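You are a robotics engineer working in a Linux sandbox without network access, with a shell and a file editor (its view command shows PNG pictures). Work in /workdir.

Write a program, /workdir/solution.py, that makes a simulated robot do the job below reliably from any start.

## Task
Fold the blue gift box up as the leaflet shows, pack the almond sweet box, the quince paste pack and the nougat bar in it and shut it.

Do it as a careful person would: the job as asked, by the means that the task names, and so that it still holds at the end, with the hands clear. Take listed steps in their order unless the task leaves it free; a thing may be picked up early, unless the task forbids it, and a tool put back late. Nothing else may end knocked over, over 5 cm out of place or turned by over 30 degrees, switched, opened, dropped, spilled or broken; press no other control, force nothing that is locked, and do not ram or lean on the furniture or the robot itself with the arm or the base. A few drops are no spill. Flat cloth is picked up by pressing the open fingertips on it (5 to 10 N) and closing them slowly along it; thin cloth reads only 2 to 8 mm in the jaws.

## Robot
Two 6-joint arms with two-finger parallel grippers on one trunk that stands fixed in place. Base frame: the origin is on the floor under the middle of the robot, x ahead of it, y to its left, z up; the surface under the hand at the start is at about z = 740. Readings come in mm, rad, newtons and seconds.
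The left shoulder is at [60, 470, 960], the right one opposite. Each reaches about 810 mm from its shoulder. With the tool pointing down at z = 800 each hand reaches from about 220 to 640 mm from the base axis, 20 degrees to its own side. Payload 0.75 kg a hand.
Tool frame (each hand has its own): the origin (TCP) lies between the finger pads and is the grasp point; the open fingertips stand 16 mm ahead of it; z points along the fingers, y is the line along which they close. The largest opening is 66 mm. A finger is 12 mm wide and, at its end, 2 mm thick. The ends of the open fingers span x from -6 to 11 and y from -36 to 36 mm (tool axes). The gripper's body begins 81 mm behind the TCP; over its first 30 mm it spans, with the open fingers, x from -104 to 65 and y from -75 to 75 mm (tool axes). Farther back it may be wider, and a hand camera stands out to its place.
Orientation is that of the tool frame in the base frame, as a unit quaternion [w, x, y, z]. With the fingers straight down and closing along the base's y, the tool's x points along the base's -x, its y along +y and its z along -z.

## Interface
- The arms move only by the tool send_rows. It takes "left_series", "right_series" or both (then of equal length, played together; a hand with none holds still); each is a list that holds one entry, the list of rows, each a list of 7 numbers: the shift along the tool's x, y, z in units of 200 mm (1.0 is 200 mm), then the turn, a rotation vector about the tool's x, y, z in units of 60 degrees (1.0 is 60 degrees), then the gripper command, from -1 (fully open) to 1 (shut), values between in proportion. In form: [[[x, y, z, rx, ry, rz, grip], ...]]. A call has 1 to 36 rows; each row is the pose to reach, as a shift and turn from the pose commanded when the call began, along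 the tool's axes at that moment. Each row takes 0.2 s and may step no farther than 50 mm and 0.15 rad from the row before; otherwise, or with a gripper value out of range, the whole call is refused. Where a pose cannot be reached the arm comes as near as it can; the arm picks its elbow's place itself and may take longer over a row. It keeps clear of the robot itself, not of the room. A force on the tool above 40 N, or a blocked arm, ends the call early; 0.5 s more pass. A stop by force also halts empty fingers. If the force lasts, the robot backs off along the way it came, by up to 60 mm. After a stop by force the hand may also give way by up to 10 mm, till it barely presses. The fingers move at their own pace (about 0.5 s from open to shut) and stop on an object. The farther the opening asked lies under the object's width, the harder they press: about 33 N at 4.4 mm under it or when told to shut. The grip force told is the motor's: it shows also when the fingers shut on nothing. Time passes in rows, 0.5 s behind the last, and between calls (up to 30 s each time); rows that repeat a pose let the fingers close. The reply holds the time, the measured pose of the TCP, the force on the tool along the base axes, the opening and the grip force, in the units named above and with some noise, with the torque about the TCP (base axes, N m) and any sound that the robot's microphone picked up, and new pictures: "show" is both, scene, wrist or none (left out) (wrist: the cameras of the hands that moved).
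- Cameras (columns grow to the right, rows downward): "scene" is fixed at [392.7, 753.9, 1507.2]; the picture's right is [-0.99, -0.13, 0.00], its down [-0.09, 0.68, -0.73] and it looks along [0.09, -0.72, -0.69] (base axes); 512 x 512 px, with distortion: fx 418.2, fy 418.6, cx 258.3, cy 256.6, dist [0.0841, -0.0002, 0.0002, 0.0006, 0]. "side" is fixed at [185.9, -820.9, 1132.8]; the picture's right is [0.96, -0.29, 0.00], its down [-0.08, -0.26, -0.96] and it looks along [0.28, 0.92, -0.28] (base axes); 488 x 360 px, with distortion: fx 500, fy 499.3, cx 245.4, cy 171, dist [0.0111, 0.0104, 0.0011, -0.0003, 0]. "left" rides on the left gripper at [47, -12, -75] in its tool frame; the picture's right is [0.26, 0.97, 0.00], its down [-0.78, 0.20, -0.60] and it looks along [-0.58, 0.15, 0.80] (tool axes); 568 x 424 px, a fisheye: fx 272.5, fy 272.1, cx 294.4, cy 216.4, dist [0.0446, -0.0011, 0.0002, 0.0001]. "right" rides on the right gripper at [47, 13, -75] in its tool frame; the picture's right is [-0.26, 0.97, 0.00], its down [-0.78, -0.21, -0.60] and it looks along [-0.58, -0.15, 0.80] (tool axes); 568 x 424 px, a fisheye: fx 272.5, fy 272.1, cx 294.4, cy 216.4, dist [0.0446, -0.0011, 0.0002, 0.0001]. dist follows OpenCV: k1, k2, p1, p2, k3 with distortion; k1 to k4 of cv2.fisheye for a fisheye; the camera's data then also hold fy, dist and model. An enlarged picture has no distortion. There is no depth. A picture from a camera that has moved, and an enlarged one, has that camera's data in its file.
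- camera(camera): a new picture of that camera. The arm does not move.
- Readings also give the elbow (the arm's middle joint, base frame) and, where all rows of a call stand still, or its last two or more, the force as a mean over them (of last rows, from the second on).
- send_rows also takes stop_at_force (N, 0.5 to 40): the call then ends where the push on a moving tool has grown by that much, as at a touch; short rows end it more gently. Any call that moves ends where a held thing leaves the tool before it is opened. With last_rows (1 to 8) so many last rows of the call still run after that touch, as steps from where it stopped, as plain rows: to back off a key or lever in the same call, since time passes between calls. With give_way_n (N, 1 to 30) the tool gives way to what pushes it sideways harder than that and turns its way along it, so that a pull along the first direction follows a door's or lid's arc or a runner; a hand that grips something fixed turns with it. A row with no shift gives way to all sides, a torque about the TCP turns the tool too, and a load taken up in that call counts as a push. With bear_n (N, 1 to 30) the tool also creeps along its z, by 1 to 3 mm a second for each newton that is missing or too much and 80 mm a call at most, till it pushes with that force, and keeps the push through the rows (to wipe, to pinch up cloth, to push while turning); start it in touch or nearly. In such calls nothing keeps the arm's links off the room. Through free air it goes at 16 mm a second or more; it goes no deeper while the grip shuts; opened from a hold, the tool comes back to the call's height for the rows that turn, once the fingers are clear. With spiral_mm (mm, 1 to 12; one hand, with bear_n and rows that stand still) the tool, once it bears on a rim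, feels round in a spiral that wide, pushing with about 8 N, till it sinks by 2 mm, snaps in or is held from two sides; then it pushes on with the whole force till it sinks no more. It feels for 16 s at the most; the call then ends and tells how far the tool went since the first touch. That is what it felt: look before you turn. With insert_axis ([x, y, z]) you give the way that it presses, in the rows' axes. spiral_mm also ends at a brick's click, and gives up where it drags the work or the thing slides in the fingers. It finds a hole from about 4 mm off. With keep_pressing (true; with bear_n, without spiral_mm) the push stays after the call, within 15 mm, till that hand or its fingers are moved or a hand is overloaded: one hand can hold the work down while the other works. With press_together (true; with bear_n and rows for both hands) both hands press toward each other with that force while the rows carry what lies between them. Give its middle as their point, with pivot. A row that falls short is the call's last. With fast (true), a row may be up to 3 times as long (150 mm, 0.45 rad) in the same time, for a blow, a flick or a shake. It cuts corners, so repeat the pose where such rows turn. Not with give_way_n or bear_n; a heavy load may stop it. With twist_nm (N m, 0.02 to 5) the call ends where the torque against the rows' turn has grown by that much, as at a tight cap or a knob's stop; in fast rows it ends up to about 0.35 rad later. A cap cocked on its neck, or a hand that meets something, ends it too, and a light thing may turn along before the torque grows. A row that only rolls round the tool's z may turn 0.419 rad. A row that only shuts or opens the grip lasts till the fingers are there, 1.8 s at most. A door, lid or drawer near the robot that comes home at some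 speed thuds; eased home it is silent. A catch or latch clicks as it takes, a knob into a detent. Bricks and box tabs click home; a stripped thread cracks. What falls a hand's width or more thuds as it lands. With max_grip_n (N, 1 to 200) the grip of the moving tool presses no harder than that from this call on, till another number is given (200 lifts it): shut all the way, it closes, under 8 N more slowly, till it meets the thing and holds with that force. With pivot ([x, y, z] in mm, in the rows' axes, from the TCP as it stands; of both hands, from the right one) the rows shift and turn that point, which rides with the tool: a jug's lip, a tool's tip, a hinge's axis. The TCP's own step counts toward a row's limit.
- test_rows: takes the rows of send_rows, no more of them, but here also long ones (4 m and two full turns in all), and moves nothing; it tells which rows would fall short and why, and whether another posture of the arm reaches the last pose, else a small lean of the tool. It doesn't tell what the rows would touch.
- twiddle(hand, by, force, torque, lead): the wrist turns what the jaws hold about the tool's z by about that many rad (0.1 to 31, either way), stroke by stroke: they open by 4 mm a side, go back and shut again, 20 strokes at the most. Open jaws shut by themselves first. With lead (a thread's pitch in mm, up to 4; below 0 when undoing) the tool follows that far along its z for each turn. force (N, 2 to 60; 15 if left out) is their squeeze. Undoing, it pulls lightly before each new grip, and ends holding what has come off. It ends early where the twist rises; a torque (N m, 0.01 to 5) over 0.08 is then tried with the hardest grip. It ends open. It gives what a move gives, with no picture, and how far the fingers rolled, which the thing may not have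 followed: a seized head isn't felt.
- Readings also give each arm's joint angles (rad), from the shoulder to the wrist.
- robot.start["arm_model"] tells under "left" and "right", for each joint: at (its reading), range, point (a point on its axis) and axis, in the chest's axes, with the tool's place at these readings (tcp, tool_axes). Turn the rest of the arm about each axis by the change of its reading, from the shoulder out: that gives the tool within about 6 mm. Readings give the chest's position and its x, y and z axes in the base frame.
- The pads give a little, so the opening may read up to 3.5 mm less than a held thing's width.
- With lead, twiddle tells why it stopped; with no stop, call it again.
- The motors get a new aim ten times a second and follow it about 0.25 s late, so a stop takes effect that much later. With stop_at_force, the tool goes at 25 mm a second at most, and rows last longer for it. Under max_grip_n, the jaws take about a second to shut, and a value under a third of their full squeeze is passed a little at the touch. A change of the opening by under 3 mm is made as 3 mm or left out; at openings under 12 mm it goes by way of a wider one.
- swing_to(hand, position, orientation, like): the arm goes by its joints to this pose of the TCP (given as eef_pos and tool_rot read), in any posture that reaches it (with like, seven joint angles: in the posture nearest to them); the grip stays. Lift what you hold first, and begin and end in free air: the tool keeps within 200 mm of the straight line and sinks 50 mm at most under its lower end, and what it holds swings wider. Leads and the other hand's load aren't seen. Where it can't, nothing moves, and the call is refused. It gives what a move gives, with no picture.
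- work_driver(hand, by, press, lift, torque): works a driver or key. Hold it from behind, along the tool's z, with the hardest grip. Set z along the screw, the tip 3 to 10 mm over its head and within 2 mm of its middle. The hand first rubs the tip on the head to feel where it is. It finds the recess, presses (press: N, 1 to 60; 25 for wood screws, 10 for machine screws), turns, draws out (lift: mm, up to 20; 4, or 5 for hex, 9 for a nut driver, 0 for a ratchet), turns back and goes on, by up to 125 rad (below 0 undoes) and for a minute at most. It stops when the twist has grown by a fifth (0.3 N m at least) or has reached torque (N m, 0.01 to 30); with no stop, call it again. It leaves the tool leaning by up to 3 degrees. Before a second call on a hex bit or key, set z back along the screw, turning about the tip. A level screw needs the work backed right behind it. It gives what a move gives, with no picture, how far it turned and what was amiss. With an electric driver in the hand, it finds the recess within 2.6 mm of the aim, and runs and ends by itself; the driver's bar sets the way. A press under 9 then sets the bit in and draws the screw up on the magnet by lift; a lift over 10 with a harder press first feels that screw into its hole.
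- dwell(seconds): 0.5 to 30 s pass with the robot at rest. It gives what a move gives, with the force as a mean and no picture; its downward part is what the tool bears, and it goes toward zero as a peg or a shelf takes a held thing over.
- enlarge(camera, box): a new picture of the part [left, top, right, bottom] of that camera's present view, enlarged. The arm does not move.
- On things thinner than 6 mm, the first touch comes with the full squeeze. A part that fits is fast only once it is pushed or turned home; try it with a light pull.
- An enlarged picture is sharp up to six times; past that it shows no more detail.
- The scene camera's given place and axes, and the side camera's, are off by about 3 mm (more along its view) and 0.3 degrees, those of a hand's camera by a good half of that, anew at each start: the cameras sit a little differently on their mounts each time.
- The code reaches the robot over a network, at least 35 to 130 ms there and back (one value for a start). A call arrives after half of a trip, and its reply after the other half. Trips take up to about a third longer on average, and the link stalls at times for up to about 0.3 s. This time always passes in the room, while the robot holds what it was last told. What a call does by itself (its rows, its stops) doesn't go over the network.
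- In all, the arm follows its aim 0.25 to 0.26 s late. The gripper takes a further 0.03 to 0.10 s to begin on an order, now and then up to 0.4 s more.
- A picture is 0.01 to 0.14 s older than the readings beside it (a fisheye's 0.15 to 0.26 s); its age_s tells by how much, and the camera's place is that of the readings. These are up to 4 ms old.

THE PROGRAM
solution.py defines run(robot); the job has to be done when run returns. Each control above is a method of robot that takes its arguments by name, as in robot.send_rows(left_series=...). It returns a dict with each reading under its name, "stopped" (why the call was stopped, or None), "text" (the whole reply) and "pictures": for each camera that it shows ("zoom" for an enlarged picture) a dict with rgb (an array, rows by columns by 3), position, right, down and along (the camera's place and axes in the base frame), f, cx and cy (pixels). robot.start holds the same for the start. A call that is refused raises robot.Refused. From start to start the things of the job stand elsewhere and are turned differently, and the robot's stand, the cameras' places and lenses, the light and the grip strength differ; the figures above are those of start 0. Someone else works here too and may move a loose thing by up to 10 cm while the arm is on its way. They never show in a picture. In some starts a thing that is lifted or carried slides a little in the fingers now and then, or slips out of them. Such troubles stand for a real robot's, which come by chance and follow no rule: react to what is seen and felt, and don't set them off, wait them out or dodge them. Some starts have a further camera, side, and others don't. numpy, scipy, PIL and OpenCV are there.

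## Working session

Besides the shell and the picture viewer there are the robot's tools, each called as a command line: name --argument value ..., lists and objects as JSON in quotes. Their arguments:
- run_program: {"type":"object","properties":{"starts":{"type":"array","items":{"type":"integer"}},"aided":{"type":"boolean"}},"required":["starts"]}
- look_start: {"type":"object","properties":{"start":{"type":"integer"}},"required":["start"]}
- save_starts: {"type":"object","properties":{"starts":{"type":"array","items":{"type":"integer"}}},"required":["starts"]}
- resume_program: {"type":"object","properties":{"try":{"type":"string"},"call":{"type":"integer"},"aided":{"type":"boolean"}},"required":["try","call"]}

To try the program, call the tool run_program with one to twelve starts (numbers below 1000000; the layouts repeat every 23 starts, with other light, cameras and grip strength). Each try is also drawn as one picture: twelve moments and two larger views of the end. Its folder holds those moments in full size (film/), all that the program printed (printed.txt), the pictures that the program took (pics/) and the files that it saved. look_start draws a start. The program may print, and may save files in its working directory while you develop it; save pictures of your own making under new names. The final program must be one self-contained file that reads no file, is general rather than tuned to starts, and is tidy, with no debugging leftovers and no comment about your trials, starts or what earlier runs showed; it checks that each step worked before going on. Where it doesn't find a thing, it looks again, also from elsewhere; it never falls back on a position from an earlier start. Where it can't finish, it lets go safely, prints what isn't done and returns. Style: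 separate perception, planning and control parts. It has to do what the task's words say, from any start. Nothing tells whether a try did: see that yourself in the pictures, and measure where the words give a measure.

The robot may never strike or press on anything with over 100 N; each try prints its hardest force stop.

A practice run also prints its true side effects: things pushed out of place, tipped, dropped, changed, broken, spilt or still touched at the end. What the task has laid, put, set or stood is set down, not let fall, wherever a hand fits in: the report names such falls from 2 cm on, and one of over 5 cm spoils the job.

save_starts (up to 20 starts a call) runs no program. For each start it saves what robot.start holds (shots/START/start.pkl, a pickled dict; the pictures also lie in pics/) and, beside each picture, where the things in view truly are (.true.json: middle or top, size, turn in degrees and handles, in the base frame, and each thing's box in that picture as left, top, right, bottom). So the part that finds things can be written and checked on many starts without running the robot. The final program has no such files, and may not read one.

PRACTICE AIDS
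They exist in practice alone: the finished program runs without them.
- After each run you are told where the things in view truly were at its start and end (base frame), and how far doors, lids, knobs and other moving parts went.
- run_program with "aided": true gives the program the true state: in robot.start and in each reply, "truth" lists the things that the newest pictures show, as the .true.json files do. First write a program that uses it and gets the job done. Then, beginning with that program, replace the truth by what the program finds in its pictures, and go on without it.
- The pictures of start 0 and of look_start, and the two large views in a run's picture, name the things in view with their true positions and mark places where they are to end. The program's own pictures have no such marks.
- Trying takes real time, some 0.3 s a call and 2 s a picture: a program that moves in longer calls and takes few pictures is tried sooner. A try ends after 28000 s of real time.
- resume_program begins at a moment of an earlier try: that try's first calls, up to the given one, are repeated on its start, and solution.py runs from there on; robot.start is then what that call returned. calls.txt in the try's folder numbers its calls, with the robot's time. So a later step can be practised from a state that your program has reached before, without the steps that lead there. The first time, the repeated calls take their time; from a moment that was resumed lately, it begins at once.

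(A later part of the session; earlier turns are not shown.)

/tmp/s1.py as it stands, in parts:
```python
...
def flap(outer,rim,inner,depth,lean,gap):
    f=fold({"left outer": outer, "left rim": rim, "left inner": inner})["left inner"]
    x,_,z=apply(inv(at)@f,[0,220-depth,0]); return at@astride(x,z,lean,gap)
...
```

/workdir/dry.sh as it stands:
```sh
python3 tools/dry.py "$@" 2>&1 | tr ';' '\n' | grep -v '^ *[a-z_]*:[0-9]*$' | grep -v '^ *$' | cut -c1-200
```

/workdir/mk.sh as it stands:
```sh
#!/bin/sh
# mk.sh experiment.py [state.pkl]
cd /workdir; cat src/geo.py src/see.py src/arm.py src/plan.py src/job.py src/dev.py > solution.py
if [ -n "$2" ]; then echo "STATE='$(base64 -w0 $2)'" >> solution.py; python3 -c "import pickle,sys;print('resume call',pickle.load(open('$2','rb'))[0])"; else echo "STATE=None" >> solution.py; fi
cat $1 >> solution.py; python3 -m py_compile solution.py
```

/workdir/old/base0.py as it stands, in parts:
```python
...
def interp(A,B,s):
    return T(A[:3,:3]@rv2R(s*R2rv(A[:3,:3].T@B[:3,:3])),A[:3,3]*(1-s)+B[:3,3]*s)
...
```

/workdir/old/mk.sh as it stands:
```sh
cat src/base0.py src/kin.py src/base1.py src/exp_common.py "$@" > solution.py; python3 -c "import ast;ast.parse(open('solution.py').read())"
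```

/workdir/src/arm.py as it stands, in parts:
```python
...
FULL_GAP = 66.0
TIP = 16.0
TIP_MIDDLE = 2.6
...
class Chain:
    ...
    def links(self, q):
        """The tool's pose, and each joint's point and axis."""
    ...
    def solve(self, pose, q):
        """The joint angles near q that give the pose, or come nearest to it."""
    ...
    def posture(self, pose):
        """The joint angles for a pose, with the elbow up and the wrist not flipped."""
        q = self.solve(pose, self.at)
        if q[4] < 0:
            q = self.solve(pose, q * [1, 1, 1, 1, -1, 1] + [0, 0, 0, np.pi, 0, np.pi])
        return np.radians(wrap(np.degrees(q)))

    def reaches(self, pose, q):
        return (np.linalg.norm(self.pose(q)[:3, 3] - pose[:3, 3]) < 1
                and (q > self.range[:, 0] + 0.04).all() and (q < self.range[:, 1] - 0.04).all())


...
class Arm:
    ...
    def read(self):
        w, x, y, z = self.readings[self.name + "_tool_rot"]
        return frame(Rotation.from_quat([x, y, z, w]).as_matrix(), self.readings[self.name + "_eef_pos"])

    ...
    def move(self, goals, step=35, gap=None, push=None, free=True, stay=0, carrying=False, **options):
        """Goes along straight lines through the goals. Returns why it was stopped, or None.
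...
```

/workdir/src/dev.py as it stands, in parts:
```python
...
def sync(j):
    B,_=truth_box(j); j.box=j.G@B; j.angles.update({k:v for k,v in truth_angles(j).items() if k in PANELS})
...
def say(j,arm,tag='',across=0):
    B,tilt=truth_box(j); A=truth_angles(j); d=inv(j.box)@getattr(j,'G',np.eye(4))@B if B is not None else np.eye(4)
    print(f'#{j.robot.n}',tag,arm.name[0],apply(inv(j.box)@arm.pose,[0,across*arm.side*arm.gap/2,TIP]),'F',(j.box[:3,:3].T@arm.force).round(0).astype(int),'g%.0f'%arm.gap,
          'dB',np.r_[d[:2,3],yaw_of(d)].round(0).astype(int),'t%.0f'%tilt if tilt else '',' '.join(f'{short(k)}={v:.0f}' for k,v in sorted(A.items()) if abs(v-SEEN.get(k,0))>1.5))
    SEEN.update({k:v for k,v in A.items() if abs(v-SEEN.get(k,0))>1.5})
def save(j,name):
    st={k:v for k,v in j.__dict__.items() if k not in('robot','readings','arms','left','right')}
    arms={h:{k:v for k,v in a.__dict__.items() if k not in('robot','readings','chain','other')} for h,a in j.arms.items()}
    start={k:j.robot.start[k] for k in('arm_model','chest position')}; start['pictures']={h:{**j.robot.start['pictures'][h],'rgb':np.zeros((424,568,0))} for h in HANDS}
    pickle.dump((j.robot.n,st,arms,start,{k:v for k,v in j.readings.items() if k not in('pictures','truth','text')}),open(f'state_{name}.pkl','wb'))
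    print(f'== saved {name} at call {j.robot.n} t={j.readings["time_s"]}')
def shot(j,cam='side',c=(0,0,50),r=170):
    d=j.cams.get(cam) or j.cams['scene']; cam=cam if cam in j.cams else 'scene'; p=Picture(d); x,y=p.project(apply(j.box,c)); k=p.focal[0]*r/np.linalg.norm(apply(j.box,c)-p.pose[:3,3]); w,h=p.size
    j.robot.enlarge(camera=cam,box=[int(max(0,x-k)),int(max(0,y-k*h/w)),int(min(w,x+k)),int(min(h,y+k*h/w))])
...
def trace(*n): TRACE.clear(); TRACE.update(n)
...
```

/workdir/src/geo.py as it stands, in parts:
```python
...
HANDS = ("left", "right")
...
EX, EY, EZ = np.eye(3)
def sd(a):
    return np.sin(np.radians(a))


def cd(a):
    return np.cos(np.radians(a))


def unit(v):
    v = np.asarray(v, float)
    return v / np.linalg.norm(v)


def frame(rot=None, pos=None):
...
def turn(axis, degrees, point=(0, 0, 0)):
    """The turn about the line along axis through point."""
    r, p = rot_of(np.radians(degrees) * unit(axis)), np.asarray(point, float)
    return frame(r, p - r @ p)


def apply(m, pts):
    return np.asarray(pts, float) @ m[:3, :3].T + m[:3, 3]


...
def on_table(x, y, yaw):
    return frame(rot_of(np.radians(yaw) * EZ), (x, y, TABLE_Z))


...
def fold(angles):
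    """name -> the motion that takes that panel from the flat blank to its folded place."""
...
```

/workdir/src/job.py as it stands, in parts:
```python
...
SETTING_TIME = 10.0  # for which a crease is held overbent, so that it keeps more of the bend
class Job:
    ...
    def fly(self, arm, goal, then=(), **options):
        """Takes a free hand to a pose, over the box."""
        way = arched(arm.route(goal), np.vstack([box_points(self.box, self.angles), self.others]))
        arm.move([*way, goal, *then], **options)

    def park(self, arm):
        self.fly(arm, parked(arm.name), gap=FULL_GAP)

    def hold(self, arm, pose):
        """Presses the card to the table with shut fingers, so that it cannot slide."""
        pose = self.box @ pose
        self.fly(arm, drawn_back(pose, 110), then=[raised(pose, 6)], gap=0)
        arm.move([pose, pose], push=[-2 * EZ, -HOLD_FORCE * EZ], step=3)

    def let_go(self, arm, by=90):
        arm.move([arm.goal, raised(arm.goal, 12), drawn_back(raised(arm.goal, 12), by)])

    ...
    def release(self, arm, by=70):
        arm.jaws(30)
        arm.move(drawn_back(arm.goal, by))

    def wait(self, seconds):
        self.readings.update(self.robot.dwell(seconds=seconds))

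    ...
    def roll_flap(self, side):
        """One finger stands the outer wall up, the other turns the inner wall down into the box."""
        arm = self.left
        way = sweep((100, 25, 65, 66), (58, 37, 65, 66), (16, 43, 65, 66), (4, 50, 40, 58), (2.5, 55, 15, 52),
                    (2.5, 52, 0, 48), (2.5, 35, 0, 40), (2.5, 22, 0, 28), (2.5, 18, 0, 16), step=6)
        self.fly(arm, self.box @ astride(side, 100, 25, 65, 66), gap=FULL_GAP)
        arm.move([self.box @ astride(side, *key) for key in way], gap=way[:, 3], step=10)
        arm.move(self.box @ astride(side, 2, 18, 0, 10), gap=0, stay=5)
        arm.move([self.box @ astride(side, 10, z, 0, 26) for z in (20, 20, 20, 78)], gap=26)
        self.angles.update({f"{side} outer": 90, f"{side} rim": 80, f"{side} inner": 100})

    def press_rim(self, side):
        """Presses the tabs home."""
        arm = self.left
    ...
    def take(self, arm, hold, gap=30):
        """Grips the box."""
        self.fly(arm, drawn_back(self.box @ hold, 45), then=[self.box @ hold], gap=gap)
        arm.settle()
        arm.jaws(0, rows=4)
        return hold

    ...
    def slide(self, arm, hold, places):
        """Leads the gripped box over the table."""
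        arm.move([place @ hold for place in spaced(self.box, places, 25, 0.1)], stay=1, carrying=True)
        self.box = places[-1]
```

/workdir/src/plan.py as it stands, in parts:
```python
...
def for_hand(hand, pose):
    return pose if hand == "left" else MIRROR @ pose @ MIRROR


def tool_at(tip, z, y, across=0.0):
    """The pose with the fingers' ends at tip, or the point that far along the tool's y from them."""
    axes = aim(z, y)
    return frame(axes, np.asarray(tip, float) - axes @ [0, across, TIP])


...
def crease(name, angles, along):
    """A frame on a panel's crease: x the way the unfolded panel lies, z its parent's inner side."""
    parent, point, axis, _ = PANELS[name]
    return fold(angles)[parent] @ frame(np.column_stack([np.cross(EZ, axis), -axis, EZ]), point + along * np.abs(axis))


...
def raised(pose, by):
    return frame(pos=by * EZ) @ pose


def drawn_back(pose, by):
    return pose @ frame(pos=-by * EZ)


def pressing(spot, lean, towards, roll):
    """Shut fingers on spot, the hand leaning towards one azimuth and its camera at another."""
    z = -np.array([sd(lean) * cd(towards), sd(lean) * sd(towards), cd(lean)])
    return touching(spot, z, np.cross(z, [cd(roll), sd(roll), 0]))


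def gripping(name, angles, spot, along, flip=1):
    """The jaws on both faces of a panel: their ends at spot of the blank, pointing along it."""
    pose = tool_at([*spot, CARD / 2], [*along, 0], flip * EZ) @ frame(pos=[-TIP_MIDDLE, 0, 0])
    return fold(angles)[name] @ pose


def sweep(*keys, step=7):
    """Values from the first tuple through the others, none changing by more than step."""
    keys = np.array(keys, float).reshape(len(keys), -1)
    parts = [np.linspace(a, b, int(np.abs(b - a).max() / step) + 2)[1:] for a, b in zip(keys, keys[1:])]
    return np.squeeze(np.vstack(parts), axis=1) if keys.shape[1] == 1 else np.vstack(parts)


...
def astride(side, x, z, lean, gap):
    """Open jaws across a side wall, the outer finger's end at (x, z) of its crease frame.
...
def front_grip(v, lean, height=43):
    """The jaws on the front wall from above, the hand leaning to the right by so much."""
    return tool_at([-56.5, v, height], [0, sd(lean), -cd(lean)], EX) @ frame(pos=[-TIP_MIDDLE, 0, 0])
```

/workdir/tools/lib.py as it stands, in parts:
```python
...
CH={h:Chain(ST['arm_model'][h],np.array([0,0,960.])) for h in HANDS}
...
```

```bash
cd /workdir
python3 - <<'E'
s=open('/workdir/src/job.py').read()
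a=s.index('        way = sweep((100, 25, 65, 66), (58, 37'); b=s.index('        self.angles.update({f"{side} outer": 90, f"{side} rim": 80')
s=s[:a]+'''        self.fly(arm, self.box @ astride(side, 100, 25, 65, 66), gap=FULL_GAP)
        for way in (sweep((100, 25, 65, 66), (58, 37, 65, 66), (16, 43, 65, 66), (4, 50, 40, 58), (2.5, 55, 15, 54),
                          (2.5, 52, 0, 51), (2.5, 35, 0, 50), (2.5, 22, 0, 42), (2.5, 15, 0, 34), step=6),
                    sweep((2.5, 15, 0, 34), (3.5, 16, -3, 24), (4.5, 17.5, -5, 14), step=4)):
            arm.move([self.box @ astride(side, *key) for key in way], gap=way[:, 3], step=10)
        arm.move(self.box @ astride(side, 2.5, 17.5, -2, 10), gap=0, stay=5)
        arm.move([self.box @ astride(side, 10, z, 0, 26) for z in (17, 17, 17, 78)], gap=26)
'''+s[b:]
open('/workdir/src/job.py','w').write(s)
open('/workdir/src/plan.py','a').write('''

def tuck_grip(hand, lid, tuck, slant=50, flip=1):
    """The jaws on that hand's corner of the tuck flap."""
    spot = np.array([262.4, 49]) - 16 * np.array([cd(slant), sd(slant)])
    return for_hand(hand, gripping("tuck", {"back": 89, "lid": lid, "tuck": tuck}, spot, (-cd(slant), -sd(slant)), flip))


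def behind_wing(hand, lid, angle, radius, ahead, rise, gap):
    """The rear fingertip on the outer face of that hand's wing; the hand stands out to the side,
    so many degrees ahead of the lid and risen along it."""
    folded = fold({"back": 89, "lid": lid, "left wing": angle})
    z = -folded["lid"][:3, :3] @ [sd(rise), cd(rise) * cd(ahead), cd(rise) * sd(ahead)]
    y = folded["lid"][:3, :3] @ [0, sd(ahead), -cd(ahead)]
    thick = np.interp(angle - ahead, [60, 120], [0, 1.8])
    pose = tool_at(apply(folded["left wing"], [188, 77.5 + radius, 0]), z, y, gap / 2 + thick)
    return for_hand(hand, pose @ frame(pos=[-TIP_MIDDLE, 0, 0]))


def over_corner(lid, tuck, along_lid, along_tuck, v=0.0):
    """The pose and opening with one fingertip on the lid and one on the tuck flap, so far from their crease."""
    folded = fold({"back": 89, "lid": lid, "tuck": tuck})
    rear, front = apply(folded["lid"], [230 - along_lid, v, 0]), apply(folded["tuck"], [230 + along_tuck, v, 0])
    y = unit(rear - front)
    pose = tool_at((rear + front) / 2, np.cross(EY, y), y) @ frame(pos=[-TIP_MIDDLE, 0, 0])
    return pose, np.linalg.norm(rear - front)
''')
E
cat > /tmp/s7.py <<'E'
exec(open('/workdir/tools/srch.py').read())
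PLAT=(170,890)
base={'front':90,'back':89,**{f'{s} {n}':90 for s in HANDS for n in('outer','rim','inner','front ear','back ear')}}
def run(seq,B,h):
    c=CH[h]; q=c.posture(B@seq[0]); Q=[]; ok=True; R=[]
    for P in seq:
        q=c.solve(B@P,q); Q.append(q); ok&=c.reaches(B@P,q); p=c.links(q)[1]; R.append(np.linalg.norm(p[4]-p[1]))
    Q=np.degrees(Q); return f'{"" if ok else "X"} j4 {Q[:,3].min():.0f}..{Q[:,3].max():.0f} j5 {Q[:,4].min():.0f}..{Q[:,4].max():.0f} j6 {Q[:,5].min():.0f}..{Q[:,5].max():.0f} r{max(R):.0f}'
if __name__=='__main__':
 for b in((360,100,0),(390,100,0),(370,110,-12)):
  B=on_table(*b); print(b)
  for h in HANDS:
    for flip in(1,-1):
      for sl in(35,55): print('  grip',h,flip,sl,'hous z %.0f'%apply(tuck_grip(h,-3,0,sl,flip),[-100,0,-112])[2],run([tuck_grip(h,l,t,sl,flip) for l,t in((-28,11),(-3,0))],B,h),'| fold',run([tuck_grip(h,*k,sl,flip) for k in sweep((-3,0),(-25,40),(-25,100))],B,h))
    for rise in(25,45): 
      S=[behind_wing(h,-3,*k) for k in sweep((-15,42,-8,rise,50),(60,42,5,rise,40),(165,42,30,rise,20))]
      print('  wing',h,rise,'hous z %.0f'%apply(S[0],[-100,0,-112])[2],run(S,B,h))
E
python3 /tmp/s7.py
```

```text
(360, 100, 0)
  grip left 1 35 hous z 240  j4 39..40 j5 59..78 j6 101..109 r529 | fold X j4 38..189 j5 9..56 j6 -85..100 r453
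  grip left 1 55 hous z 187  j4 62..67 j5 57..70 j6 75..91 r488 | fold  j4 68..149 j5 37..57 j6 -63..72 r418
  grip left -1 35 hous z 357  j4 38..40 j5 59..78 j6 -78..-70 r532 | fold X j4 37..190 j5 8..56 j6 -266..-79 r456
  grip left -1 55 hous z 355  j4 62..67 j5 57..70 j6 -104..-88 r491 | fold X j4 67..150 j5 36..57 j6 -244..-107 r420
  wing left 25 hous z 280  j4 74..137 j5 37..71 j6 -152..-134 r379
  wing left 45 hous z 297  j4 55..72 j5 19..60 j6 -114..-83 r393
  grip right 1 35 hous z 240 X j4 12..36 j5 90..140 j6 140..511 r606 | fold X j4 -135..27 j5 13..62 j6 125..246 r571
  grip right 1 55 hous z 187  j4 57..60 j5 46..64 j6 101..119 r583 | fold X j4 59..175 j5 16..44 j6 -73..99 r526
  grip right -1 35 hous z 357 X j4 28..36 j5 65..80 j6 -49..-46 r596 | fold  j4 -133..27 j5 14..63 j6 -54..65 r575
  grip right -1 55 hous z 355  j4 56..59 j5 47..65 j6 -77..-59 r587 | fold X j4 58..176 j5 15..45 j6 -254..-79 r529
  wing right 25 hous z 280  j4 86..160 j5 15..55 j6 -159..-120 r454
  wing right 45 hous z 297  j4 15..58 j5 21..51 j6 -90..-14 r498
(390, 100, 0)
  grip left 1 35 hous z 240  j4 38..39 j5 62..83 j6 102..112 r556 | fold X j4 37..184 j5 11..59 j6 -83..100 r478
  grip left 1 55 hous z 187  j4 61..65 j5 59..73 j6 77..95 r516 | fold  j4 66..145 j5 38..58 j6 -60..74 r445
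  grip left -1 35 hous z 357  j4 37..39 j5 62..83 j6 -77..-68 r559 | fold X j4 36..186 j5 10..59 j6 -264..-79 r481
  grip left -1 55 hous z 355  j4 60..65 j5 59..73 j6 -102..-84 r519 | fold X j4 65..146 j5 37..58 j6 -241..-104 r447
  wing left 25 hous z 280  j4 72..130 j5 36..73 j6 -147..-131 r409
  wing left 45 hous z 297  j4 53..68 j5 22..63 j6 -111..-80 r421
  grip right 1 35 hous z 240 X j4 16..35 j5 90..130 j6 139..509 r606 | fold X j4 -137..27 j5 12..68 j6 124..246 r592
  grip right 1 55 hous z 187 X j4 53..57 j5 50..73 j6 105..130 r605 | fold  j4 56..169 j5 17..48 j6 -69..102 r548
  grip right -1 35 hous z 357 X j4 28..35 j5 73..81 j6 -47..-47 r598 | fold  j4 -135..26 j5 13..70 j6 -55..65 r595
  grip right -1 55 hous z 355 X j4 10..186 j5 -105..56 j6 328..508 r606 | fold X j4 55..171 j5 16..49 j6 -250..-76 r551
  wing right 25 hous z 280  j4 83..145 j5 14..57 j6 -146..-116 r479
  wing right 45 hous z 297  j4 17..55 j5 24..54 j6 -87..-19 r515
(370, 110, -12)
  grip left 1 35 hous z 240  j4 37..38 j5 70..93 j6 94..107 r576 | fold  j4 37..162 j5 20..67 j6 -71..92 r493
  grip left 1 55 hous z 187  j4 57..60 j5 70..84 j6 75..94 r545 | fold  j4 61..127 j5 47..68 j6 -51..72 r469
  grip left -1 35 hous z 357  j4 37..38 j5 70..93 j6 -85..-72 r579 | fold X j4 37..163 j5 20..67 j6 -252..-87 r495
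  grip left -1 55 hous z 355  j4 57..60 j5 70..84 j6 -104..-85 r547 | fold X j4 61..128 j5 47..68 j6 -232..-107 r471
  wing left 25 hous z 280  j4 64..110 j5 43..83 j6 -138..-128 r454
  wing left 45 hous z 297  j4 48..64 j5 32..73 j6 -114..-90 r457
  grip right 1 35 hous z 240  j4 24..35 j5 54..75 j6 142..145 r598 | fold X j4 -113..22 j5 25..52 j6 142..232 r553
  grip right 1 55 hous z 187  j4 61..62 j5 32..48 j6 107..116 r543 | fold X j4 59..203 j5 6..38 j6 -93..105 r500
  grip right -1 35 hous z 357  j4 24..34 j5 55..78 j6 -37..-33 r603 | fold  j4 -112..21 j5 26..53 j6 -37..51 r558
  grip right -1 55 hous z 355  j4 59..61 j5 33..49 j6 -71..-62 r547 | fold X j4 57..205 j5 5..38 j6 -274..-73 r504
  wing right 25 hous z 280 X j4 104..218 j5 16..44 j6 -208..-130 r452
  wing right 45 hous z 297  j4 -14..61 j5 15..37 j6 -85..24 r501
```

```bash
cd /workdir && python3 - <<'E'
s=open('/workdir/src/plan.py').read()
a=s.index('def over_corner')
s=s[:a]+'''def over_lid(spot, finger, lean, gap):
    """Open jaws over the lid's front edge, leaning to the front: the rear (1) or the front (-1)
    fingertip at spot."""
    pose = tool_at(spot, [sd(lean), 0, -cd(lean)], -EX, -finger * gap / 2)
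    return pose @ frame(pos=[-TIP_MIDDLE, 0, 0])


def on_tuck(lid, tuck, lean, gap):
    return over_lid(apply(fold({"back": 89, "lid": lid, "tuck": tuck})["tuck"], [258, 0, 0]), -1, lean, gap)


def on_lid(lid, lean, gap):
    return over_lid(apply(fold({"back": 89, "lid": lid})["lid"], [200, 0, 0]), 1, lean, gap)
'''
s=s.replace("slant=50, flip=1)","slant=55, flip=1)")
open('/workdir/src/plan.py','w').write(s)
open('/workdir/src/job.py','a').write('''
    def hold_lid(self, arm):
        """Holds the lid upright by the tuck flap, and the box down with it."""
        self.take(arm, tuck_grip(arm.name, self.angles["lid"], self.angles["tuck"]), gap=FULL_GAP)
        way = sweep((self.angles["lid"], self.angles["tuck"]), (-3, 3), step=5)
        arm.move([self.box @ tuck_grip(arm.name, *key) for key in way])
        arm.move(arm.goal, push=-8 * EZ)
        self.angles.update(lid=-3, tuck=3)

    def fold_wing(self, arm, to=160, seconds=8):
        def through(*keys, step=7):
            way = sweep(*keys, step=step)
            arm.move([self.box @ behind_wing(arm.name, -3, *key) for key in way], gap=way[:, 4], step=12)

        start = self.box @ behind_wing(arm.name, -3, -22, 42, -8, 42, 56)
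        self.fly(arm, drawn_back(start, 60), then=[start], gap=56)
        through((-22, 42, -8, 42, 56), (60, 42, 2, 42, 44), (110, 42, 12, 42, 24), (to, 42, 28, 42, 10))
        self.wait(seconds)
        through((to, 42, 28, 42, 10), (105, 42, 12, 42, 20), (70, 60, 12, 42, 20), step=14)
        arm.move(drawn_back(arm.goal, 40))
        self.angles[f"{arm.name} wing"] = 92

    def fold_tuck(self, arm):
        way = sweep((-3, 3), (-15, 40), (-22, 104))
        arm.move([self.box @ tuck_grip(arm.name, *key) for key in way])
        arm.move([self.box @ tuck_grip(arm.name, *key) for key in sweep((-22, 104), (-15, 52), step=10)])
        self.release(arm, 60)
        self.angles.update(lid=-15, tuck=52)

    def shut_lid(self):
        arm = self.left
        lid, tuck = self.angles["lid"], self.angles["tuck"]
        start = self.box @ on_tuck(lid - 10, tuck - 4, -5, 44)
        self.fly(arm, raised(start, 50), then=[start], gap=44)
        keys = [(lid - 10, tuck - 4, -5, 44), (5, tuck + 2, -5, 44), (25, 62, -8, 44), (42, 80, 0, 44), (50, 105, 15, 44),
                (58, 112, 25, 42), (66, 108, 30, 42), (72, 104, 32, 42)]
        for part in zip(keys, keys[1:]):
            way = sweep(*part, step=5)
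            arm.move([self.box @ on_tuck(*key) for key in way], gap=way[:, 3], step=10)
        for part in (((73, 30, 44), (76, 20, 60)), ((76, 20, 60), (92, 12, 60))):
            way = sweep(*part, step=4)
            arm.move([self.box @ on_lid(*key) for key in way], gap=way[:, 2], step=10)
        self.wait(SETTING_TIME)
        arm.move(raised(arm.goal, 50))
        self.angles.update(lid=90, tuck=90)
''')
E
cat > x/e31.py <<'E'
def experiment(j):
    L,R=j.left,j.right
    h=j.take(R,front_grip(-25,33)); j.slide(R,h,[on_table(368,108,-7)]); j.release(R); sync(j); say(j,R,'moved')
    j.hold_lid(R); say(j,R,'held'); print(np.degrees(R.q))
    j.fold_wing(L,158,8); say(j,L,'wing')
    j.take(L,tuck_grip('left',-3,3),gap=40); R.move(R.goal); j.release(R); L.move(L.goal,push=-8*EZ); say(j,L,'swapped')
    j.fold_wing(R,166,2); say(j,R,'wing'); shot(j,'scene',(30,0,110),130)
    j.hold(R,pressing([-20,-85,66.5],42,-90,90)); say(j,R,'rim')
    j.fold_tuck(L); say(j,L,'tuck'); sync(j); save(j,'tuck')
    trace('shut_lid'); j.shut_lid(); trace(); j.let_go(R); j.wait(10); say(j,L,'end'); j.park(R); j.park(L)
E
sh mk.sh x/e31.py runs/053_start0/state_tray.pkl; BOARD=-20 sh dry.sh | grep -v shut_lid:[0-9]*$
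```

```text
resume call 271
moved
 held
 [46.4 36.9 75.6 57.5 34.9 99.7]
wing
 swapped
 wing
 rim
 tuck
 == saved tuck at call 312 t=88.40000000000056
Traceback (most recent call last):
  File "solution.py", line 1205, in run
    try: experiment(j)
         ~~~~~~~~~~^^^
  File "solution.py", line 1217, in experiment
    trace('shut_lid')
  File "solution.py", line 1117, in shut_lid
    self.fly(arm, raised(start, 50), then=[start], gap=44)
    ~~~~~~~~^^^^^^^^^^^^^^^^^^^^^^^^^^^^^^^^^^^^^^^^^^^^^^
  File "solution.py", line 832, in fly
    way = arched(arm.route(goal), np.vstack([box_points(self.box, self.angles), self.others]))
                 ~~~~~~~~~^^^^^^
  File "solution.py", line 581, in route
    raise Trouble(f"the {self.name} arm does not reach where it has to go")
sol.Trouble: the left arm does not reach where it has to go
time 88.40000000000056
```

```bash
cd /workdir && cat > /tmp/s8.py <<'E'
exec(open('/tmp/s7.py').read().split("if __name__")[0])
keys = [(-25,48, -5, 44), (5, 54, -5, 44), (25, 62, -8, 44), (42, 80, 0, 44), (50, 105, 15, 44),(58, 112, 25, 42), (66, 108, 30, 42), (72, 104, 32, 42)]
for b in((368,108,-7),(350,120,-7)):
  B=on_table(*b)
  for f in(0,180):
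    S=[on_tuck(*k)@turn(EZ,f) for k in sweep(*keys)]+[on_lid(*k)@turn(EZ,f) for k in sweep((73,30,44),(76,20,60),(92,12,60))]
    print(b,f,apply(S[0],[-100,0,0]),run(S,B,'left'),run([raised(S[0],20)],B,'left'),run([raised(S[0],50)],B,'left'))
E
python3 /tmp/s8.py
```

```text
(368, 108, -7) 0 [106.2 102.6 207.6] X j4 -48..5 j5 37..105 j6 125..185 r601 X j4 3..3 j5 114..114 j6 125..125 r606 X j4 3..3 j5 118..118 j6 125..125 r606
(368, 108, -7) 180 [106.2 -97.4 207.6]  j4 -48..5 j5 37..105 j6 -55..5 r601 X j4 3..3 j5 109..109 j6 -55..-55 r604 X j4 3..3 j5 118..118 j6 -55..-55 r606
(350, 120, -7) 0 [106.2 102.6 207.6] X j4 -50..5 j5 37..96 j6 124..188 r580  j4 3..3 j5 100..100 j6 125..125 r587  j4 3..3 j5 108..108 j6 125..125 r598
(350, 120, -7) 180 [106.2 -97.4 207.6]  j4 -50..5 j5 37..96 j6 -56..8 r580  j4 3..3 j5 100..100 j6 -55..-55 r587  j4 3..3 j5 108..108 j6 -55..-55 r598
```

```bash
cd /workdir && python3 - <<'E'
s=open('/workdir/src/plan.py').read()
s=s.replace("""    return pose @ frame(pos=[-TIP_MIDDLE, 0, 0])


def on_tuck""","""    return pose @ turn(EY, 18, TIP * EZ) @ frame(pos=[-TIP_MIDDLE - 4, 0, -1])


def on_tuck""")
open('/workdir/src/plan.py','w').write(s)
s=open('/workdir/src/job.py').read()
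s=s.replace("sweep((-22, 104), (-15, 52), step=10)]","sweep((-22, 104), (30, 52), (-2, 52), step=10)]").replace("self.angles.update(lid=-15, tuck=52)","self.angles.update(lid=-2, tuck=52)")
s=s.replace("(5, tuck + 2, -5, 44), (25","(10, tuck + 2, -5, 44), (25")
open('/workdir/src/job.py','w').write(s)
E
sed -i 's/(-25,48, -5, 44)/(-15,48,-5,44)/; s/print(b,f,apply(S\[0\],\[-100,0,0\])/print(b,f,apply(S[0],[-100,0,0]),apply(S[0],[0,0,-200])/' /tmp/s8.py; python3 /tmp/s8.py
sh mk.sh x/e31.py runs/053_start0/state_tray.pkl; BOARD=-20 sh dry.sh | grep -v shut_lid:[0-9]*$
```

```text
(368, 108, -7) 0 [ 78.8 106.6 177.1] [ 98.1  73.3 397.4] X j4 -72..21 j5 11..78 j6 116..203 r542  j4 18..18 j5 81..81 j6 118..118 r549  j4 18..18 j5 87..87 j6 119..119 r560
(368, 108, -7) 180 [ 84.2 -83.6 238.7] [ 98.1  73.3 397.4]  j4 -72..21 j5 11..78 j6 -64..23 r542  j4 18..18 j5 82..82 j6 -62..-62 r549  j4 18..18 j5 87..87 j6 -60..-60 r560
(350, 120, -7) 0 [ 78.8 106.6 177.1] [ 98.1  73.3 397.4] X j4 -81..21 j5 10..75 j6 116..213 r521  j4 19..19 j5 78..78 j6 117..117 r529  j4 18..18 j5 83..83 j6 118..118 r541
(350, 120, -7) 180 [ 84.2 -83.6 238.7] [ 98.1  73.3 397.4]  j4 -81..21 j5 10..75 j6 -64..33 r522  j4 18..18 j5 78..78 j6 -63..-63 r529  j4 18..18 j5 83..83 j6 -62..-62 r541
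resume call 271
moved
 held
 [46.4 36.9 75.6 57.5 34.9 99.7]
wing
 swapped
 wing
 rim
 tuck
 == saved tuck at call 312 t=88.80000000000057
    DRY ['shut_lid:9', 'experiment:9'] left rail/tuck 3
    DRY ['shut_lid:9', 'experiment:9'] left rail/tuck 1
    DRY ['shut_lid:9', 'experiment:9'] left rail/tuck 1
    DRY ['shut_lid:9', 'experiment:9'] left UNREACH q[ 60  20 120 -50  10 180] 0
    DRY ['shut_lid:9', 'experiment:9'] left UNREACH q[ 60  10 120 -60  10 190] 0 | left UNREACH q[ 60  20 130 -70  10 200] 0
    DRY ['shut_lid:12', 'experiment:9'] left UNREACH q[ 60  20 120 -50  10 180] 0
 end
time 122.60000000000095
```

```bash
cd /workdir && python3 - <<'E'
s=open('/workdir/src/plan.py').read()
s=s.replace("""    pose = tool_at(spot, [sd(lean), 0, -cd(lean)], -EX, -finger * gap / 2)
    return pose @ turn(EY, 18, TIP * EZ) @ frame(pos=[-TIP_MIDDLE - 4, 0, -1])
""","""    pose = tool_at(spot, [sd(lean), 0, -cd(lean)], EX, finger * gap / 2)
    return pose @ turn(EY, np.interp(lean, [-5, 10], [-14, 0]), TIP * EZ) @ frame(pos=[-TIP_MIDDLE, 0, 0])
""")
open('/workdir/src/plan.py','w').write(s)
E
python3 /tmp/s8.py | grep ') 0 '
sh mk.sh x/e31.py runs/053_start0/state_tray.pkl; BOARD=-20 sh dry.sh | grep -v shut_lid:[0-9]*$
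```

```text
(368, 108, -7) 0 [ 83.8 -95.7 234. ] [ 98.6  49.7 403.2]  j4 -47..17 j5 38..83 j6 -60..4 r555  j4 15..15 j5 86..86 j6 -59..-59 r562  j4 14..14 j5 92..92 j6 -57..-57 r574
(350, 120, -7) 0 [ 83.8 -95.7 234. ] [ 98.6  49.7 403.2]  j4 -49..17 j5 37..79 j6 -60..8 r535  j4 15..15 j5 82..82 j6 -60..-60 r542  j4 14..14 j5 88..88 j6 -58..-58 r554
resume call 271
moved
 held
 [46.4 36.9 75.6 57.5 34.9 99.7]
wing
 swapped
 wing
 rim
 tuck
 == saved tuck at call 312 t=88.80000000000057
    DRY ['shut_lid:9', 'experiment:9'] left rail/tuck 7
    DRY ['shut_lid:9', 'experiment:9'] left rail/tuck 1
    DRY ['shut_lid:9', 'experiment:9'] left rail/tuck 8
    DRY ['shut_lid:9', 'experiment:9'] left hous/other rail 18
    DRY ['shut_lid:9', 'experiment:9'] left hous/other rail 17
    DRY ['shut_lid:12', 'experiment:9'] left hous/other rail 23
    DRY ['shut_lid:12', 'experiment:9'] left hous/other rail 13 | left hous/other wrist 16 | left hous/other f- 23
 end
time 125.30000000000098
```

```bash
cd /workdir && sed -i 's/pressing(\[-20,-85,66.5\],42,-90,90)/pressing([10,-85,66.5],46,-80,90)/' x/e31.py && sh mk.sh x/e31.py runs/053_start0/state_tray.pkl; BOARD=-20 sh dry.sh | grep -v shut_lid:[0-9]*$ | grep -v rail/tuck
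```

```text
resume call 271
moved
 held
 [46.4 36.9 75.6 57.5 34.9 99.7]
wing
 swapped
 wing
 rim
 tuck
 == saved tuck at call 312 t=88.80000000000057
    DRY ['shut_lid:12', 'experiment:9'] left hous/other rail 15
 end
time 125.50000000000098
```

resume_program --try "053_start0" --call 271 --aided true

```text
start 0: the program ran to its end; ended at 869 s after 59 calls; force stops 0; side effects: none; picture: runs/054_start0/film.png
truly, at the start (base frame, mm): blue gift box middle [377.0, 130.0, 741.0], turned -90.0 degrees; almond sweet box middle [588.0, -241.0, 761.0], turned -126.0 degrees; blue gift box inside top [381.0, 130.0, 743.0], turned -90.0 degrees; quince paste pack middle [520.0, -186.0, 761.0], turned -135.0 degrees; nougat bar middle [457.0, -137.0, 762.0], turned -125.0 degrees; blue gift box front wall middle [289.0, 129.0, 741.0], turned to 0.0 degrees (shut 90.0, open 0.0); blue gift box left front ear middle [289.0, 239.0, 741.0], turned to -0.0 degrees (shut 90.0, open 0.0); blue gift box left outer wall middle [376.0, 250.0, 741.0], turned to -0.0 degrees (shut 90.0, open 0.0); blue gift box right front ear middle [291.0, 19.0, 741.0], turned to -0.0 degrees (shut 90.0, open 0.0); blue gift box back wall middle [465.0, 131.0, 741.0], turned to -0.0 degrees (shut 90.0, open 0.0); blue gift box right outer wall middle [378.0, 10.0, 741.0], turned to -0.0 degrees (shut 90.0, open 0.0); blue gift box left wall top middle [375.0, 285.0, 741.0], turned to 0.0 degrees (shut 90.0, open 0.0); blue gift box left back ear middle [462.0, 241.0, 741.0], turned to 0.0 degrees (shut 90.0, open 0.0); blue gift box right wall top middle [378.0, -25.0, 741.0], turned to 0.0 degrees (shut 90.0, open 0.0); blue gift box right back ear middle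 [464.0, 21.0, 741.0], turned to 0.0 degrees (shut 90.0, open 0.0); blue gift box left inner wall middle [375.0, 319.0, 741.0], turned to 0.0 degrees (shut 90.0, open 0.0)
truly, at the end (base frame, mm): blue gift box middle [406.0, 128.0, 742.0], turned -88.0 degrees; almond sweet box middle [588.0, -241.0, 761.0], turned -126.0 degrees; quince paste pack middle [520.0, -186.0, 761.0], turned -135.0 degrees; nougat bar middle [457.0, -137.0, 762.0], turned -125.0 degrees; blue gift box left lid wing middle [413.0, 229.0, 837.0], turned to -3.2 degrees (shut 90.0, open 0.0); blue gift box left wall top middle [403.0, 213.0, 804.0], turned to 94.9 degrees (shut 90.0, open 0.0); blue gift box tuck flap middle [343.0, 126.0, 866.0], turned to 36.9 degrees (shut 90.0, open 0.0); blue gift box left front ear middle [372.0, 212.0, 772.0], turned to 89.5 degrees (shut 90.0, open 0.0); blue gift box left outer wall middle [403.0, 217.0, 773.0], turned to 89.6 degrees (shut 90.0, open 0.0); blue gift box left inner wall middle [403.0, 209.0, 773.0], turned to 84.4 degrees (shut 90.0, open 0.0); blue gift box left back ear middle [434.0, 214.0, 771.0], turned to 89.5 degrees (shut 90.0, open 0.0); blue gift box lid middle [416.0, 128.0, 836.0], turned to 53.9 degrees (shut 90.0, open 0.0); blue gift box front wall middle [350.0, 126.0, 773.0], turned to 90.3 degrees (shut 90.0, open 0.0); blue gift box back wall middle [462.0, 130.0, 773.0], turned to 91.2 degrees (shut 90.0, open 0.0); sweets board middle [524.0, -190.0, 746.0], turned -129.0 degrees; blue gift box right lid wing middle [421.0, 29.0, 839.0], turned to -9.2 degrees (shut 90.0, open 0.0)
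truly, parts that move: blue gift box front wall turns from 90 (shut) to 0 (open) degrees: 0 at the start, 0 to 90.3 on the way, 90.3 at the end; blue gift box left front ear turns from 90 (shut) to 0 (open) degrees: -0 at the start, -0 to 90.7 on the way, 89.5 at the end; blue gift box left outer wall turns from 90 (shut) to 0 (open) degrees: -0 at the start, -0 to 90.2 on the way, 89.6 at the end; blue gift box right front ear turns from 90 (shut) to 0 (open) degrees: -0 at the start, -0 to -0 on the way, -0 at the end; blue gift box back wall turns from 90 (shut) to 0 (open) degrees: -0 at the start, -0 to 91.3 on the way, 91.2 at the end; blue gift box right outer wall turns from 90 (shut) to 0 (open) degrees: -0 at the start, -0 to 89.6 on the way, 89.6 at the end; blue gift box left wall top turns from 90 (shut) to 0 (open) degrees: 0 at the start, 0 to 98.9 on the way, 94.9 at the end; blue gift box left back ear turns from 90 (shut) to 0 (open) degrees: 0 at the start, 0 to 89.7 on the way, 89.5 at the end
#278 moved r [-56.3 -67.4  99.5] F [ 2  7 -2] g30 dB [0 0 0]  back=89 front=90 LFE=90 LI=85 LO=90 LR=95 lid=-28 RI=86 RO=90 RR=93
#284 held r [ 64.6 -40.9 188.9] F [3 3 4] g2 dB [-34  -3   0] t1 LBE=90 lid=-22 tuck=20
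[46.7 35.8 77.  57.8 35.3 98.6]
   stop 286 row 27 (left hand): the held thing left the tool; the commanded 
#291 wing l [-12.7 117.9 166.5] F [ 4  0 -3] g21 dB [-58  17   3] t6 LW=42 lid=-30 tuck=25
#299 swapped l [ 66.8  39.1 192.9] F [ 2 -1  4] g2 dB [-36  17   0] t4 LW=23 lid=-25
#305 wing r [ -15.8 -121.   166.6] F [ 3  5 -3] g21 dB [-57  17  -2] t23 lid=0 RW=10 tuck=20
#309 rim r [  -4.9 -104.9   19.3] F [ 0 -1  1] g0 dB [-56  15  -1] t26 lid=4 RBE=90 RW=5
#313 tuck l [ 22.4  87.6 207.9] F [ 4 -2 -2] g30 dB [28  4  1]  back=91 LW=21 tuck=38
== saved tuck at call 313 t=808.8
#316 shut_lid:9 l [ 43.8  -1.9 192. ] F [10 -5  0] g44 dB [0 0 0]  lid=8
#317 shut_lid:9 l [  6.6  -3.2 169.3] F [ 7 -4  1] g44 dB [0 0 0]  lid=26 tuck=47
#318 shut_lid:9 l [-15.8  -4.1 142.8] F [ 3 -4  4] g44 dB [0 0 0]  LW=14 lid=40 RW=-6 tuck=68
#319 shut_lid:9 l [-21.   -2.6 114.9] F [ 4 -5  2] g44 dB [18  6  3]  LW=-3 lid=59 tuck=59
#320 shut_lid:9 l [-22.2  -2.2 103.5] F [ 3 -4  0] g41 dB [25  6  3]  LW=-9 lid=66 RW=-12 tuck=56
#321 shut_lid:9 l [-27.1  -2.3  94.5] F [ 1 -2  5] g41 dB [25  6  3] t1 LW=-14 lid=72 RW=-16 tuck=51
#322 shut_lid:9 l [-32.5  -2.1  83.9] F [0 0 4] g41 dB [25  6  3] t2 LW=-17 lid=76 RW=-19
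#323 shut_lid:12 l [-43.7  -2.5  78. ] F [-3  4  4] g60 dB [24  6  3] t10 tuck=40
#324 shut_lid:12 l [-44.5  -2.7  65.8] F [-1  4  8] g61 dB [24  6  3] t10 lid=87 RW=-25 tuck=34
#326 shut_lid:14 l [-57.4  -2.3 102.2] F [-1  0 -2] g60 dB [3 5 2] t5 LW=-11 lid=67 RW=-12
#328 end l [-57.2  -4.  106.3] F [ 2 -1 -2] g60 dB [12 16  9] t6 LW=-8 lid=63 RW=-10 tuck=37
```

```bash
cd /workdir
python3 - <<'E'
s=open('/workdir/src/plan.py').read()
a=s.index('def behind_wing'); b=s.index('def over_lid')
s=s[:a]+'''def behind_wing(hand, lid, angle, radius, behind, gap, rise=38):
    """The front fingertip on the outer face of that hand's wing; the hand stands out to the side,
    so many degrees behind the lid's plane and risen along it."""
    folded = fold({"back": 89, "lid": lid, "left wing": angle})
    z = -folded["lid"][:3, :3] @ [sd(rise), cd(rise) * cd(behind), -cd(rise) * sd(behind)]
    y = -folded["lid"][:3, :3] @ [0, sd(behind), cd(behind)]
    pose = tool_at(apply(folded["left wing"], [186, 77.5 + radius, 0]), z, y, -gap / 2)
    return for_hand(hand, pose @ frame(pos=[-TIP_MIDDLE, 0, 0]))


def on_rim(hand):
    """Where that hand presses the folded box down without being in the lid's way."""
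    return for_hand(hand, pressing([5, 85, 66.5], 46, 85, -90))


'''+s[b:]
open('/workdir/src/plan.py','w').write(s)
s=open('/workdir/src/job.py').read()
a=s.index('    def hold_lid'); b=s.index('    def shut_lid')
s=s[:a]+'''    def fold_wing(self, arm, to=160, seconds=8):
        """One finger turns the wing forwards while the other goes behind the lid; they pinch it."""
        lid, pinch = self.angles["lid"], 4.5 + 42 * sd(to)

        def through(*keys, step=7):
            way = sweep(*keys, step=step)
            arm.move([self.box @ behind_wing(arm.name, *key) for key in way], gap=way[:, 4], step=12)

        start = (lid - 10, -22, 40, 12, 50)
        self.fly(arm, drawn_back(self.box @ behind_wing(arm.name, *start), 60), then=[self.box @ behind_wing(arm.name, *start)], gap=50)
        through(start, (lid + 10, 30, 38, 8, 60))
        through((lid + 10, 30, 38, 8, 60), (lid + 12, 60, 38, 4, 66))
        through((lid + 12, 60, 38, 4, 66), (lid + 6, 90, 38, 0, 66))
        through((lid + 6, 90, 38, 0, 66), (lid, 125, 40, 0, 52))
        through((lid, 125, 40, 0, 52), (lid, 145, 42, 0, 34), (lid, to, 42, 0, pinch))
        self.wait(seconds)
        through((lid, to, 42, 0, pinch), (lid, 125, 46, 0, 60), (lid, 90, 46, 0, 66), (lid, 60, 52, 0, 66), step=14)
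        arm.move(drawn_back(arm.goal, 50))
        self.angles[f"{arm.name} wing"] = 92

    def fold_tuck(self, arm):
        now = (self.angles["lid"], self.angles["tuck"])
        self.take(arm, tuck_grip(arm.name, *now), gap=FULL_GAP)
        arm.move([self.box @ tuck_grip(arm.name, *key) for key in sweep(now, (-22, 104))])
        arm.move([self.box @ tuck_grip(arm.name, *key) for key in sweep((-22, 104), (30, 52), (-2, 52), step=10)])
        self.release(arm, 60)
        self.angles.update(lid=-2, tuck=52)

'''+s[b:]
open('/workdir/src/job.py','w').write(s)
E
cat > x/e31.py <<'E'
def experiment(j):
    L,R=j.left,j.right
    h=j.take(R,front_grip(-25,33)); j.slide(R,h,[on_table(368,108,-7)]); j.release(R); sync(j); save(j,'moved')
    j.hold(L,on_rim('left')); say(j,L,'rim'); trace('through')
    j.fold_wing(R,160,8); say(j,R,'wing'); trace()
    j.let_go(L); sync(j); j.hold(R,on_rim('right')); say(j,R,'rim')
    j.fold_wing(L,166,2); say(j,L,'wing'); sync(j); save(j,'wings')
    trace('fold_tuck'); j.fold_tuck(L); say(j,L,'tuck'); sync(j); save(j,'tuck')
    trace('shut_lid'); j.shut_lid(); trace(); j.let_go(R); j.wait(10); say(j,L,'end'); j.park(R); j.park(L)
E
sh mk.sh x/e31.py runs/053_start0/state_tray.pkl; BOARD=-20 sh dry.sh | grep -v rail/tuck
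```

```text
resume call 271
== saved moved at call 278 t=12.699999999999994
   DRY ['hold:4', 'experiment:3'] left rail/LW 8
rim
    DRY ['fly:3', 'fold_wing:9'] right UNREACH q[ 20  70  40  70  90 -70] 0 | right UNREACH q[ 30  70  40  70  80 -70] 0
    DRY ['through:2', 'fold_wing:14'] right cam/RW 10
 wing
 rim
 ecent call last):
  File "solution.py", line 1209, in run
    try: experiment(j)
         ~~~~~~~~~~^^^
  File "solution.py", line 1218, in experiment
    j.fold_wing(L,166,2)
 say(j,L,'wing')
 sync(j)
 save(j,'wings')
    ~~~~~~~~~~~^^^^^^^^^
  File "solution.py", line 1098, in fold_wing
    self.fly(arm, drawn_back(self.box @ behind_wing(arm.name, *start), 60), then=[self.box @ behind_wing(arm.name, *start)], gap=50)
    ~~~~~~~~^^^^^^^^^^^^^^^^^^^^^^^^^^^^^^^^^^^^^^^^^^^^^^^^^^^^^^^^^^^^^^^^^^^^^^^^^^^^^^^^^^^^^^^^^^^^^^^^^^^^^^^^^^^^^^^^^^^^^^^^
  File "solution.py", line 836, in fly
    way = arched(arm.route(goal), np.vstack([box_points(self.box, self.angles), self.others]))
                 ~~~~~~~~~^^^^^^
  File "solution.py", line 581, in route
    raise Trouble(f"the {self.name} arm does not reach where it has to go")
sol.Trouble: the left arm does not reach where it has to go
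time 53.40000000000017
```

```bash
cd /workdir && cat > /tmp/s9.py <<'E'
exec(open('/tmp/s7.py').read().split("if __name__")[0])
lid=-28
for b in((368,108,-7),(345,108,-5),(345,108,-15)):
  B=on_table(*b); print(b)
  for rise in(15,25,38):
    K=sweep((lid-10,-22,40,8,50),(lid+10,30,38,6,60),(lid+12,60,38,3,66),(lid+10,90,38,0,66),(lid+10,160,42,0,18))
    for h in HANDS:
      s=f'  {rise} {h:5s}'
      for f in(0,180):
        S=[behind_wing(h,*k,rise)@turn(EZ,f) for k in K]; S=[drawn_back(S[0],40)]+S
        s+=f' | hz {min(apply(P,[-125,0,-90])[2] for P in S):.0f}'+run(S,B,h)
      print(s)
E
python3 /tmp/s9.py
```

```text
(368, 108, -7)
  15 left  | hz 211 j4 73..84 j5 76..101 j6 -119..-90 r553 | hz 12 j4 73..84 j5 77..101 j6 61..90 r553
  15 right | hz 211 j4 95..110 j5 48..74 j6 -119..-95 r520 | hz 12 j4 95..110 j5 48..74 j6 61..85 r520
  25 left  | hz 221 j4 65..73 j5 73..103 j6 -112..-84 r570 | hz 31 j4 65..73 j5 73..103 j6 68..96 r570
  25 right | hz 221 j4 82..92 j5 45..73 j6 -105..-84 r539 | hz 31 j4 82..92 j5 45..73 j6 75..96 r539
  38 left  | hz 229X j4 54..59 j5 72..109 j6 -102..-75 r594 | hz 58X j4 54..59 j5 72..109 j6 78..105 r594
  38 right | hz 229 j4 63..68 j5 48..79 j6 -83..-68 r569 | hz 58 j4 63..68 j5 48..79 j6 96..112 r569
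(345, 108, -5)
  15 left  | hz 211 j4 73..87 j5 74..98 j6 -124..-97 r518 | hz 12 j4 73..87 j5 74..98 j6 56..83 r518
  15 right | hz 211 j4 95..111 j5 49..74 j6 -121..-97 r513 | hz 12 j4 95..111 j5 49..74 j6 59..83 r513
  25 left  | hz 221 j4 65..76 j5 70..99 j6 -116..-91 r536 | hz 31 j4 65..76 j5 70..99 j6 64..89 r536
  25 right | hz 221 j4 82..93 j5 46..74 j6 -106..-85 r532 | hz 31 j4 82..93 j5 46..74 j6 74..94 r532
  38 left  | hz 229 j4 55..61 j5 68..102 j6 -105..-83 r560 | hz 58 j4 55..62 j5 68..102 j6 75..97 r560
  38 right | hz 229 j4 64..68 j5 48..79 j6 -85..-71 r561 | hz 58 j4 64..68 j5 48..79 j6 95..109 r561
(345, 108, -15)
  15 left  | hz 211X j4 71..79 j5 81..107 j6 -117..-85 r576 | hz 12X j4 71..79 j5 81..107 j6 63..95 r576
  15 right | hz 211 j4 108..129 j5 44..70 j6 -133..-110 r451 | hz 12 j4 108..130 j5 44..70 j6 47..70 r451
  25 left  | hz 221X j4 63..69 j5 78..110 j6 -111..-78 r593 | hz 31X j4 63..69 j5 78..110 j6 69..102 r593
  25 right | hz 221 j4 94..110 j5 37..66 j6 -117..-98 r469 | hz 31 j4 94..110 j5 37..66 j6 62..82 r469
  38 left  | hz 229X j4 51..59 j5 77..119 j6 -103..-67 r606 | hz 58X j4 52..56 j5 77..117 j6 77..105 r596
  38 right | hz 229 j4 72..79 j5 36..66 j6 -91..-74 r499 | hz 58 j4 72..79 j5 36..66 j6 89..106 r499
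```

```bash
cd /workdir && sed -i 's/gap, rise=38)/gap, rise=26)/' src/plan.py && sed -i 's/start = (lid - 10, -22, 40, 12, 50)/start = (lid - 10, -22, 40, 8, 50)/; s/30, 38, 8, 60)/30, 38, 6, 60)/g; s/(lid + 6, 90/(lid + 10, 90/g; s/(lid, 125/(lid + 8, 125/g; s/(lid, 145/(lid + 6, 145/; s/(lid, to, 42/(lid + 6, to, 42/g' src/job.py && sed -i 's/on_table(368,108,-7)/on_table(348,108,-3)/' x/e31.py && sed -i 's/pressing(\[5, 85, 66.5\], 46, 85, -90)/pressing([-5, 85, 66.5], 46, 92, -90)/' src/plan.py && sh mk.sh x/e31.py runs/053_start0/state_tray.pkl; BOARD=-20 sh dry.sh | grep -v rail/tuck
```

```text
resume call 271
== saved moved at call 278 t=12.899999999999993
rim
    DRY ['through:2', 'fold_wing:13'] right rail/RW 9
    DRY ['through:2', 'fold_wing:14'] right rail/RW 4
 wing
 rim
    DRY ['through:2', 'fold_wing:14'] left rail/LW 2
   DRY ['through:2', 'fold_wing:16'] left rail/LW 9
wing
 == saved wings at call 303 t=73.20000000000039
 tuck
 == saved tuck at call 312 t=96.30000000000065
    DRY ['shut_lid:12', 'experiment:8'] left hous/other rail 19
 end
time 133.40000000000072
```

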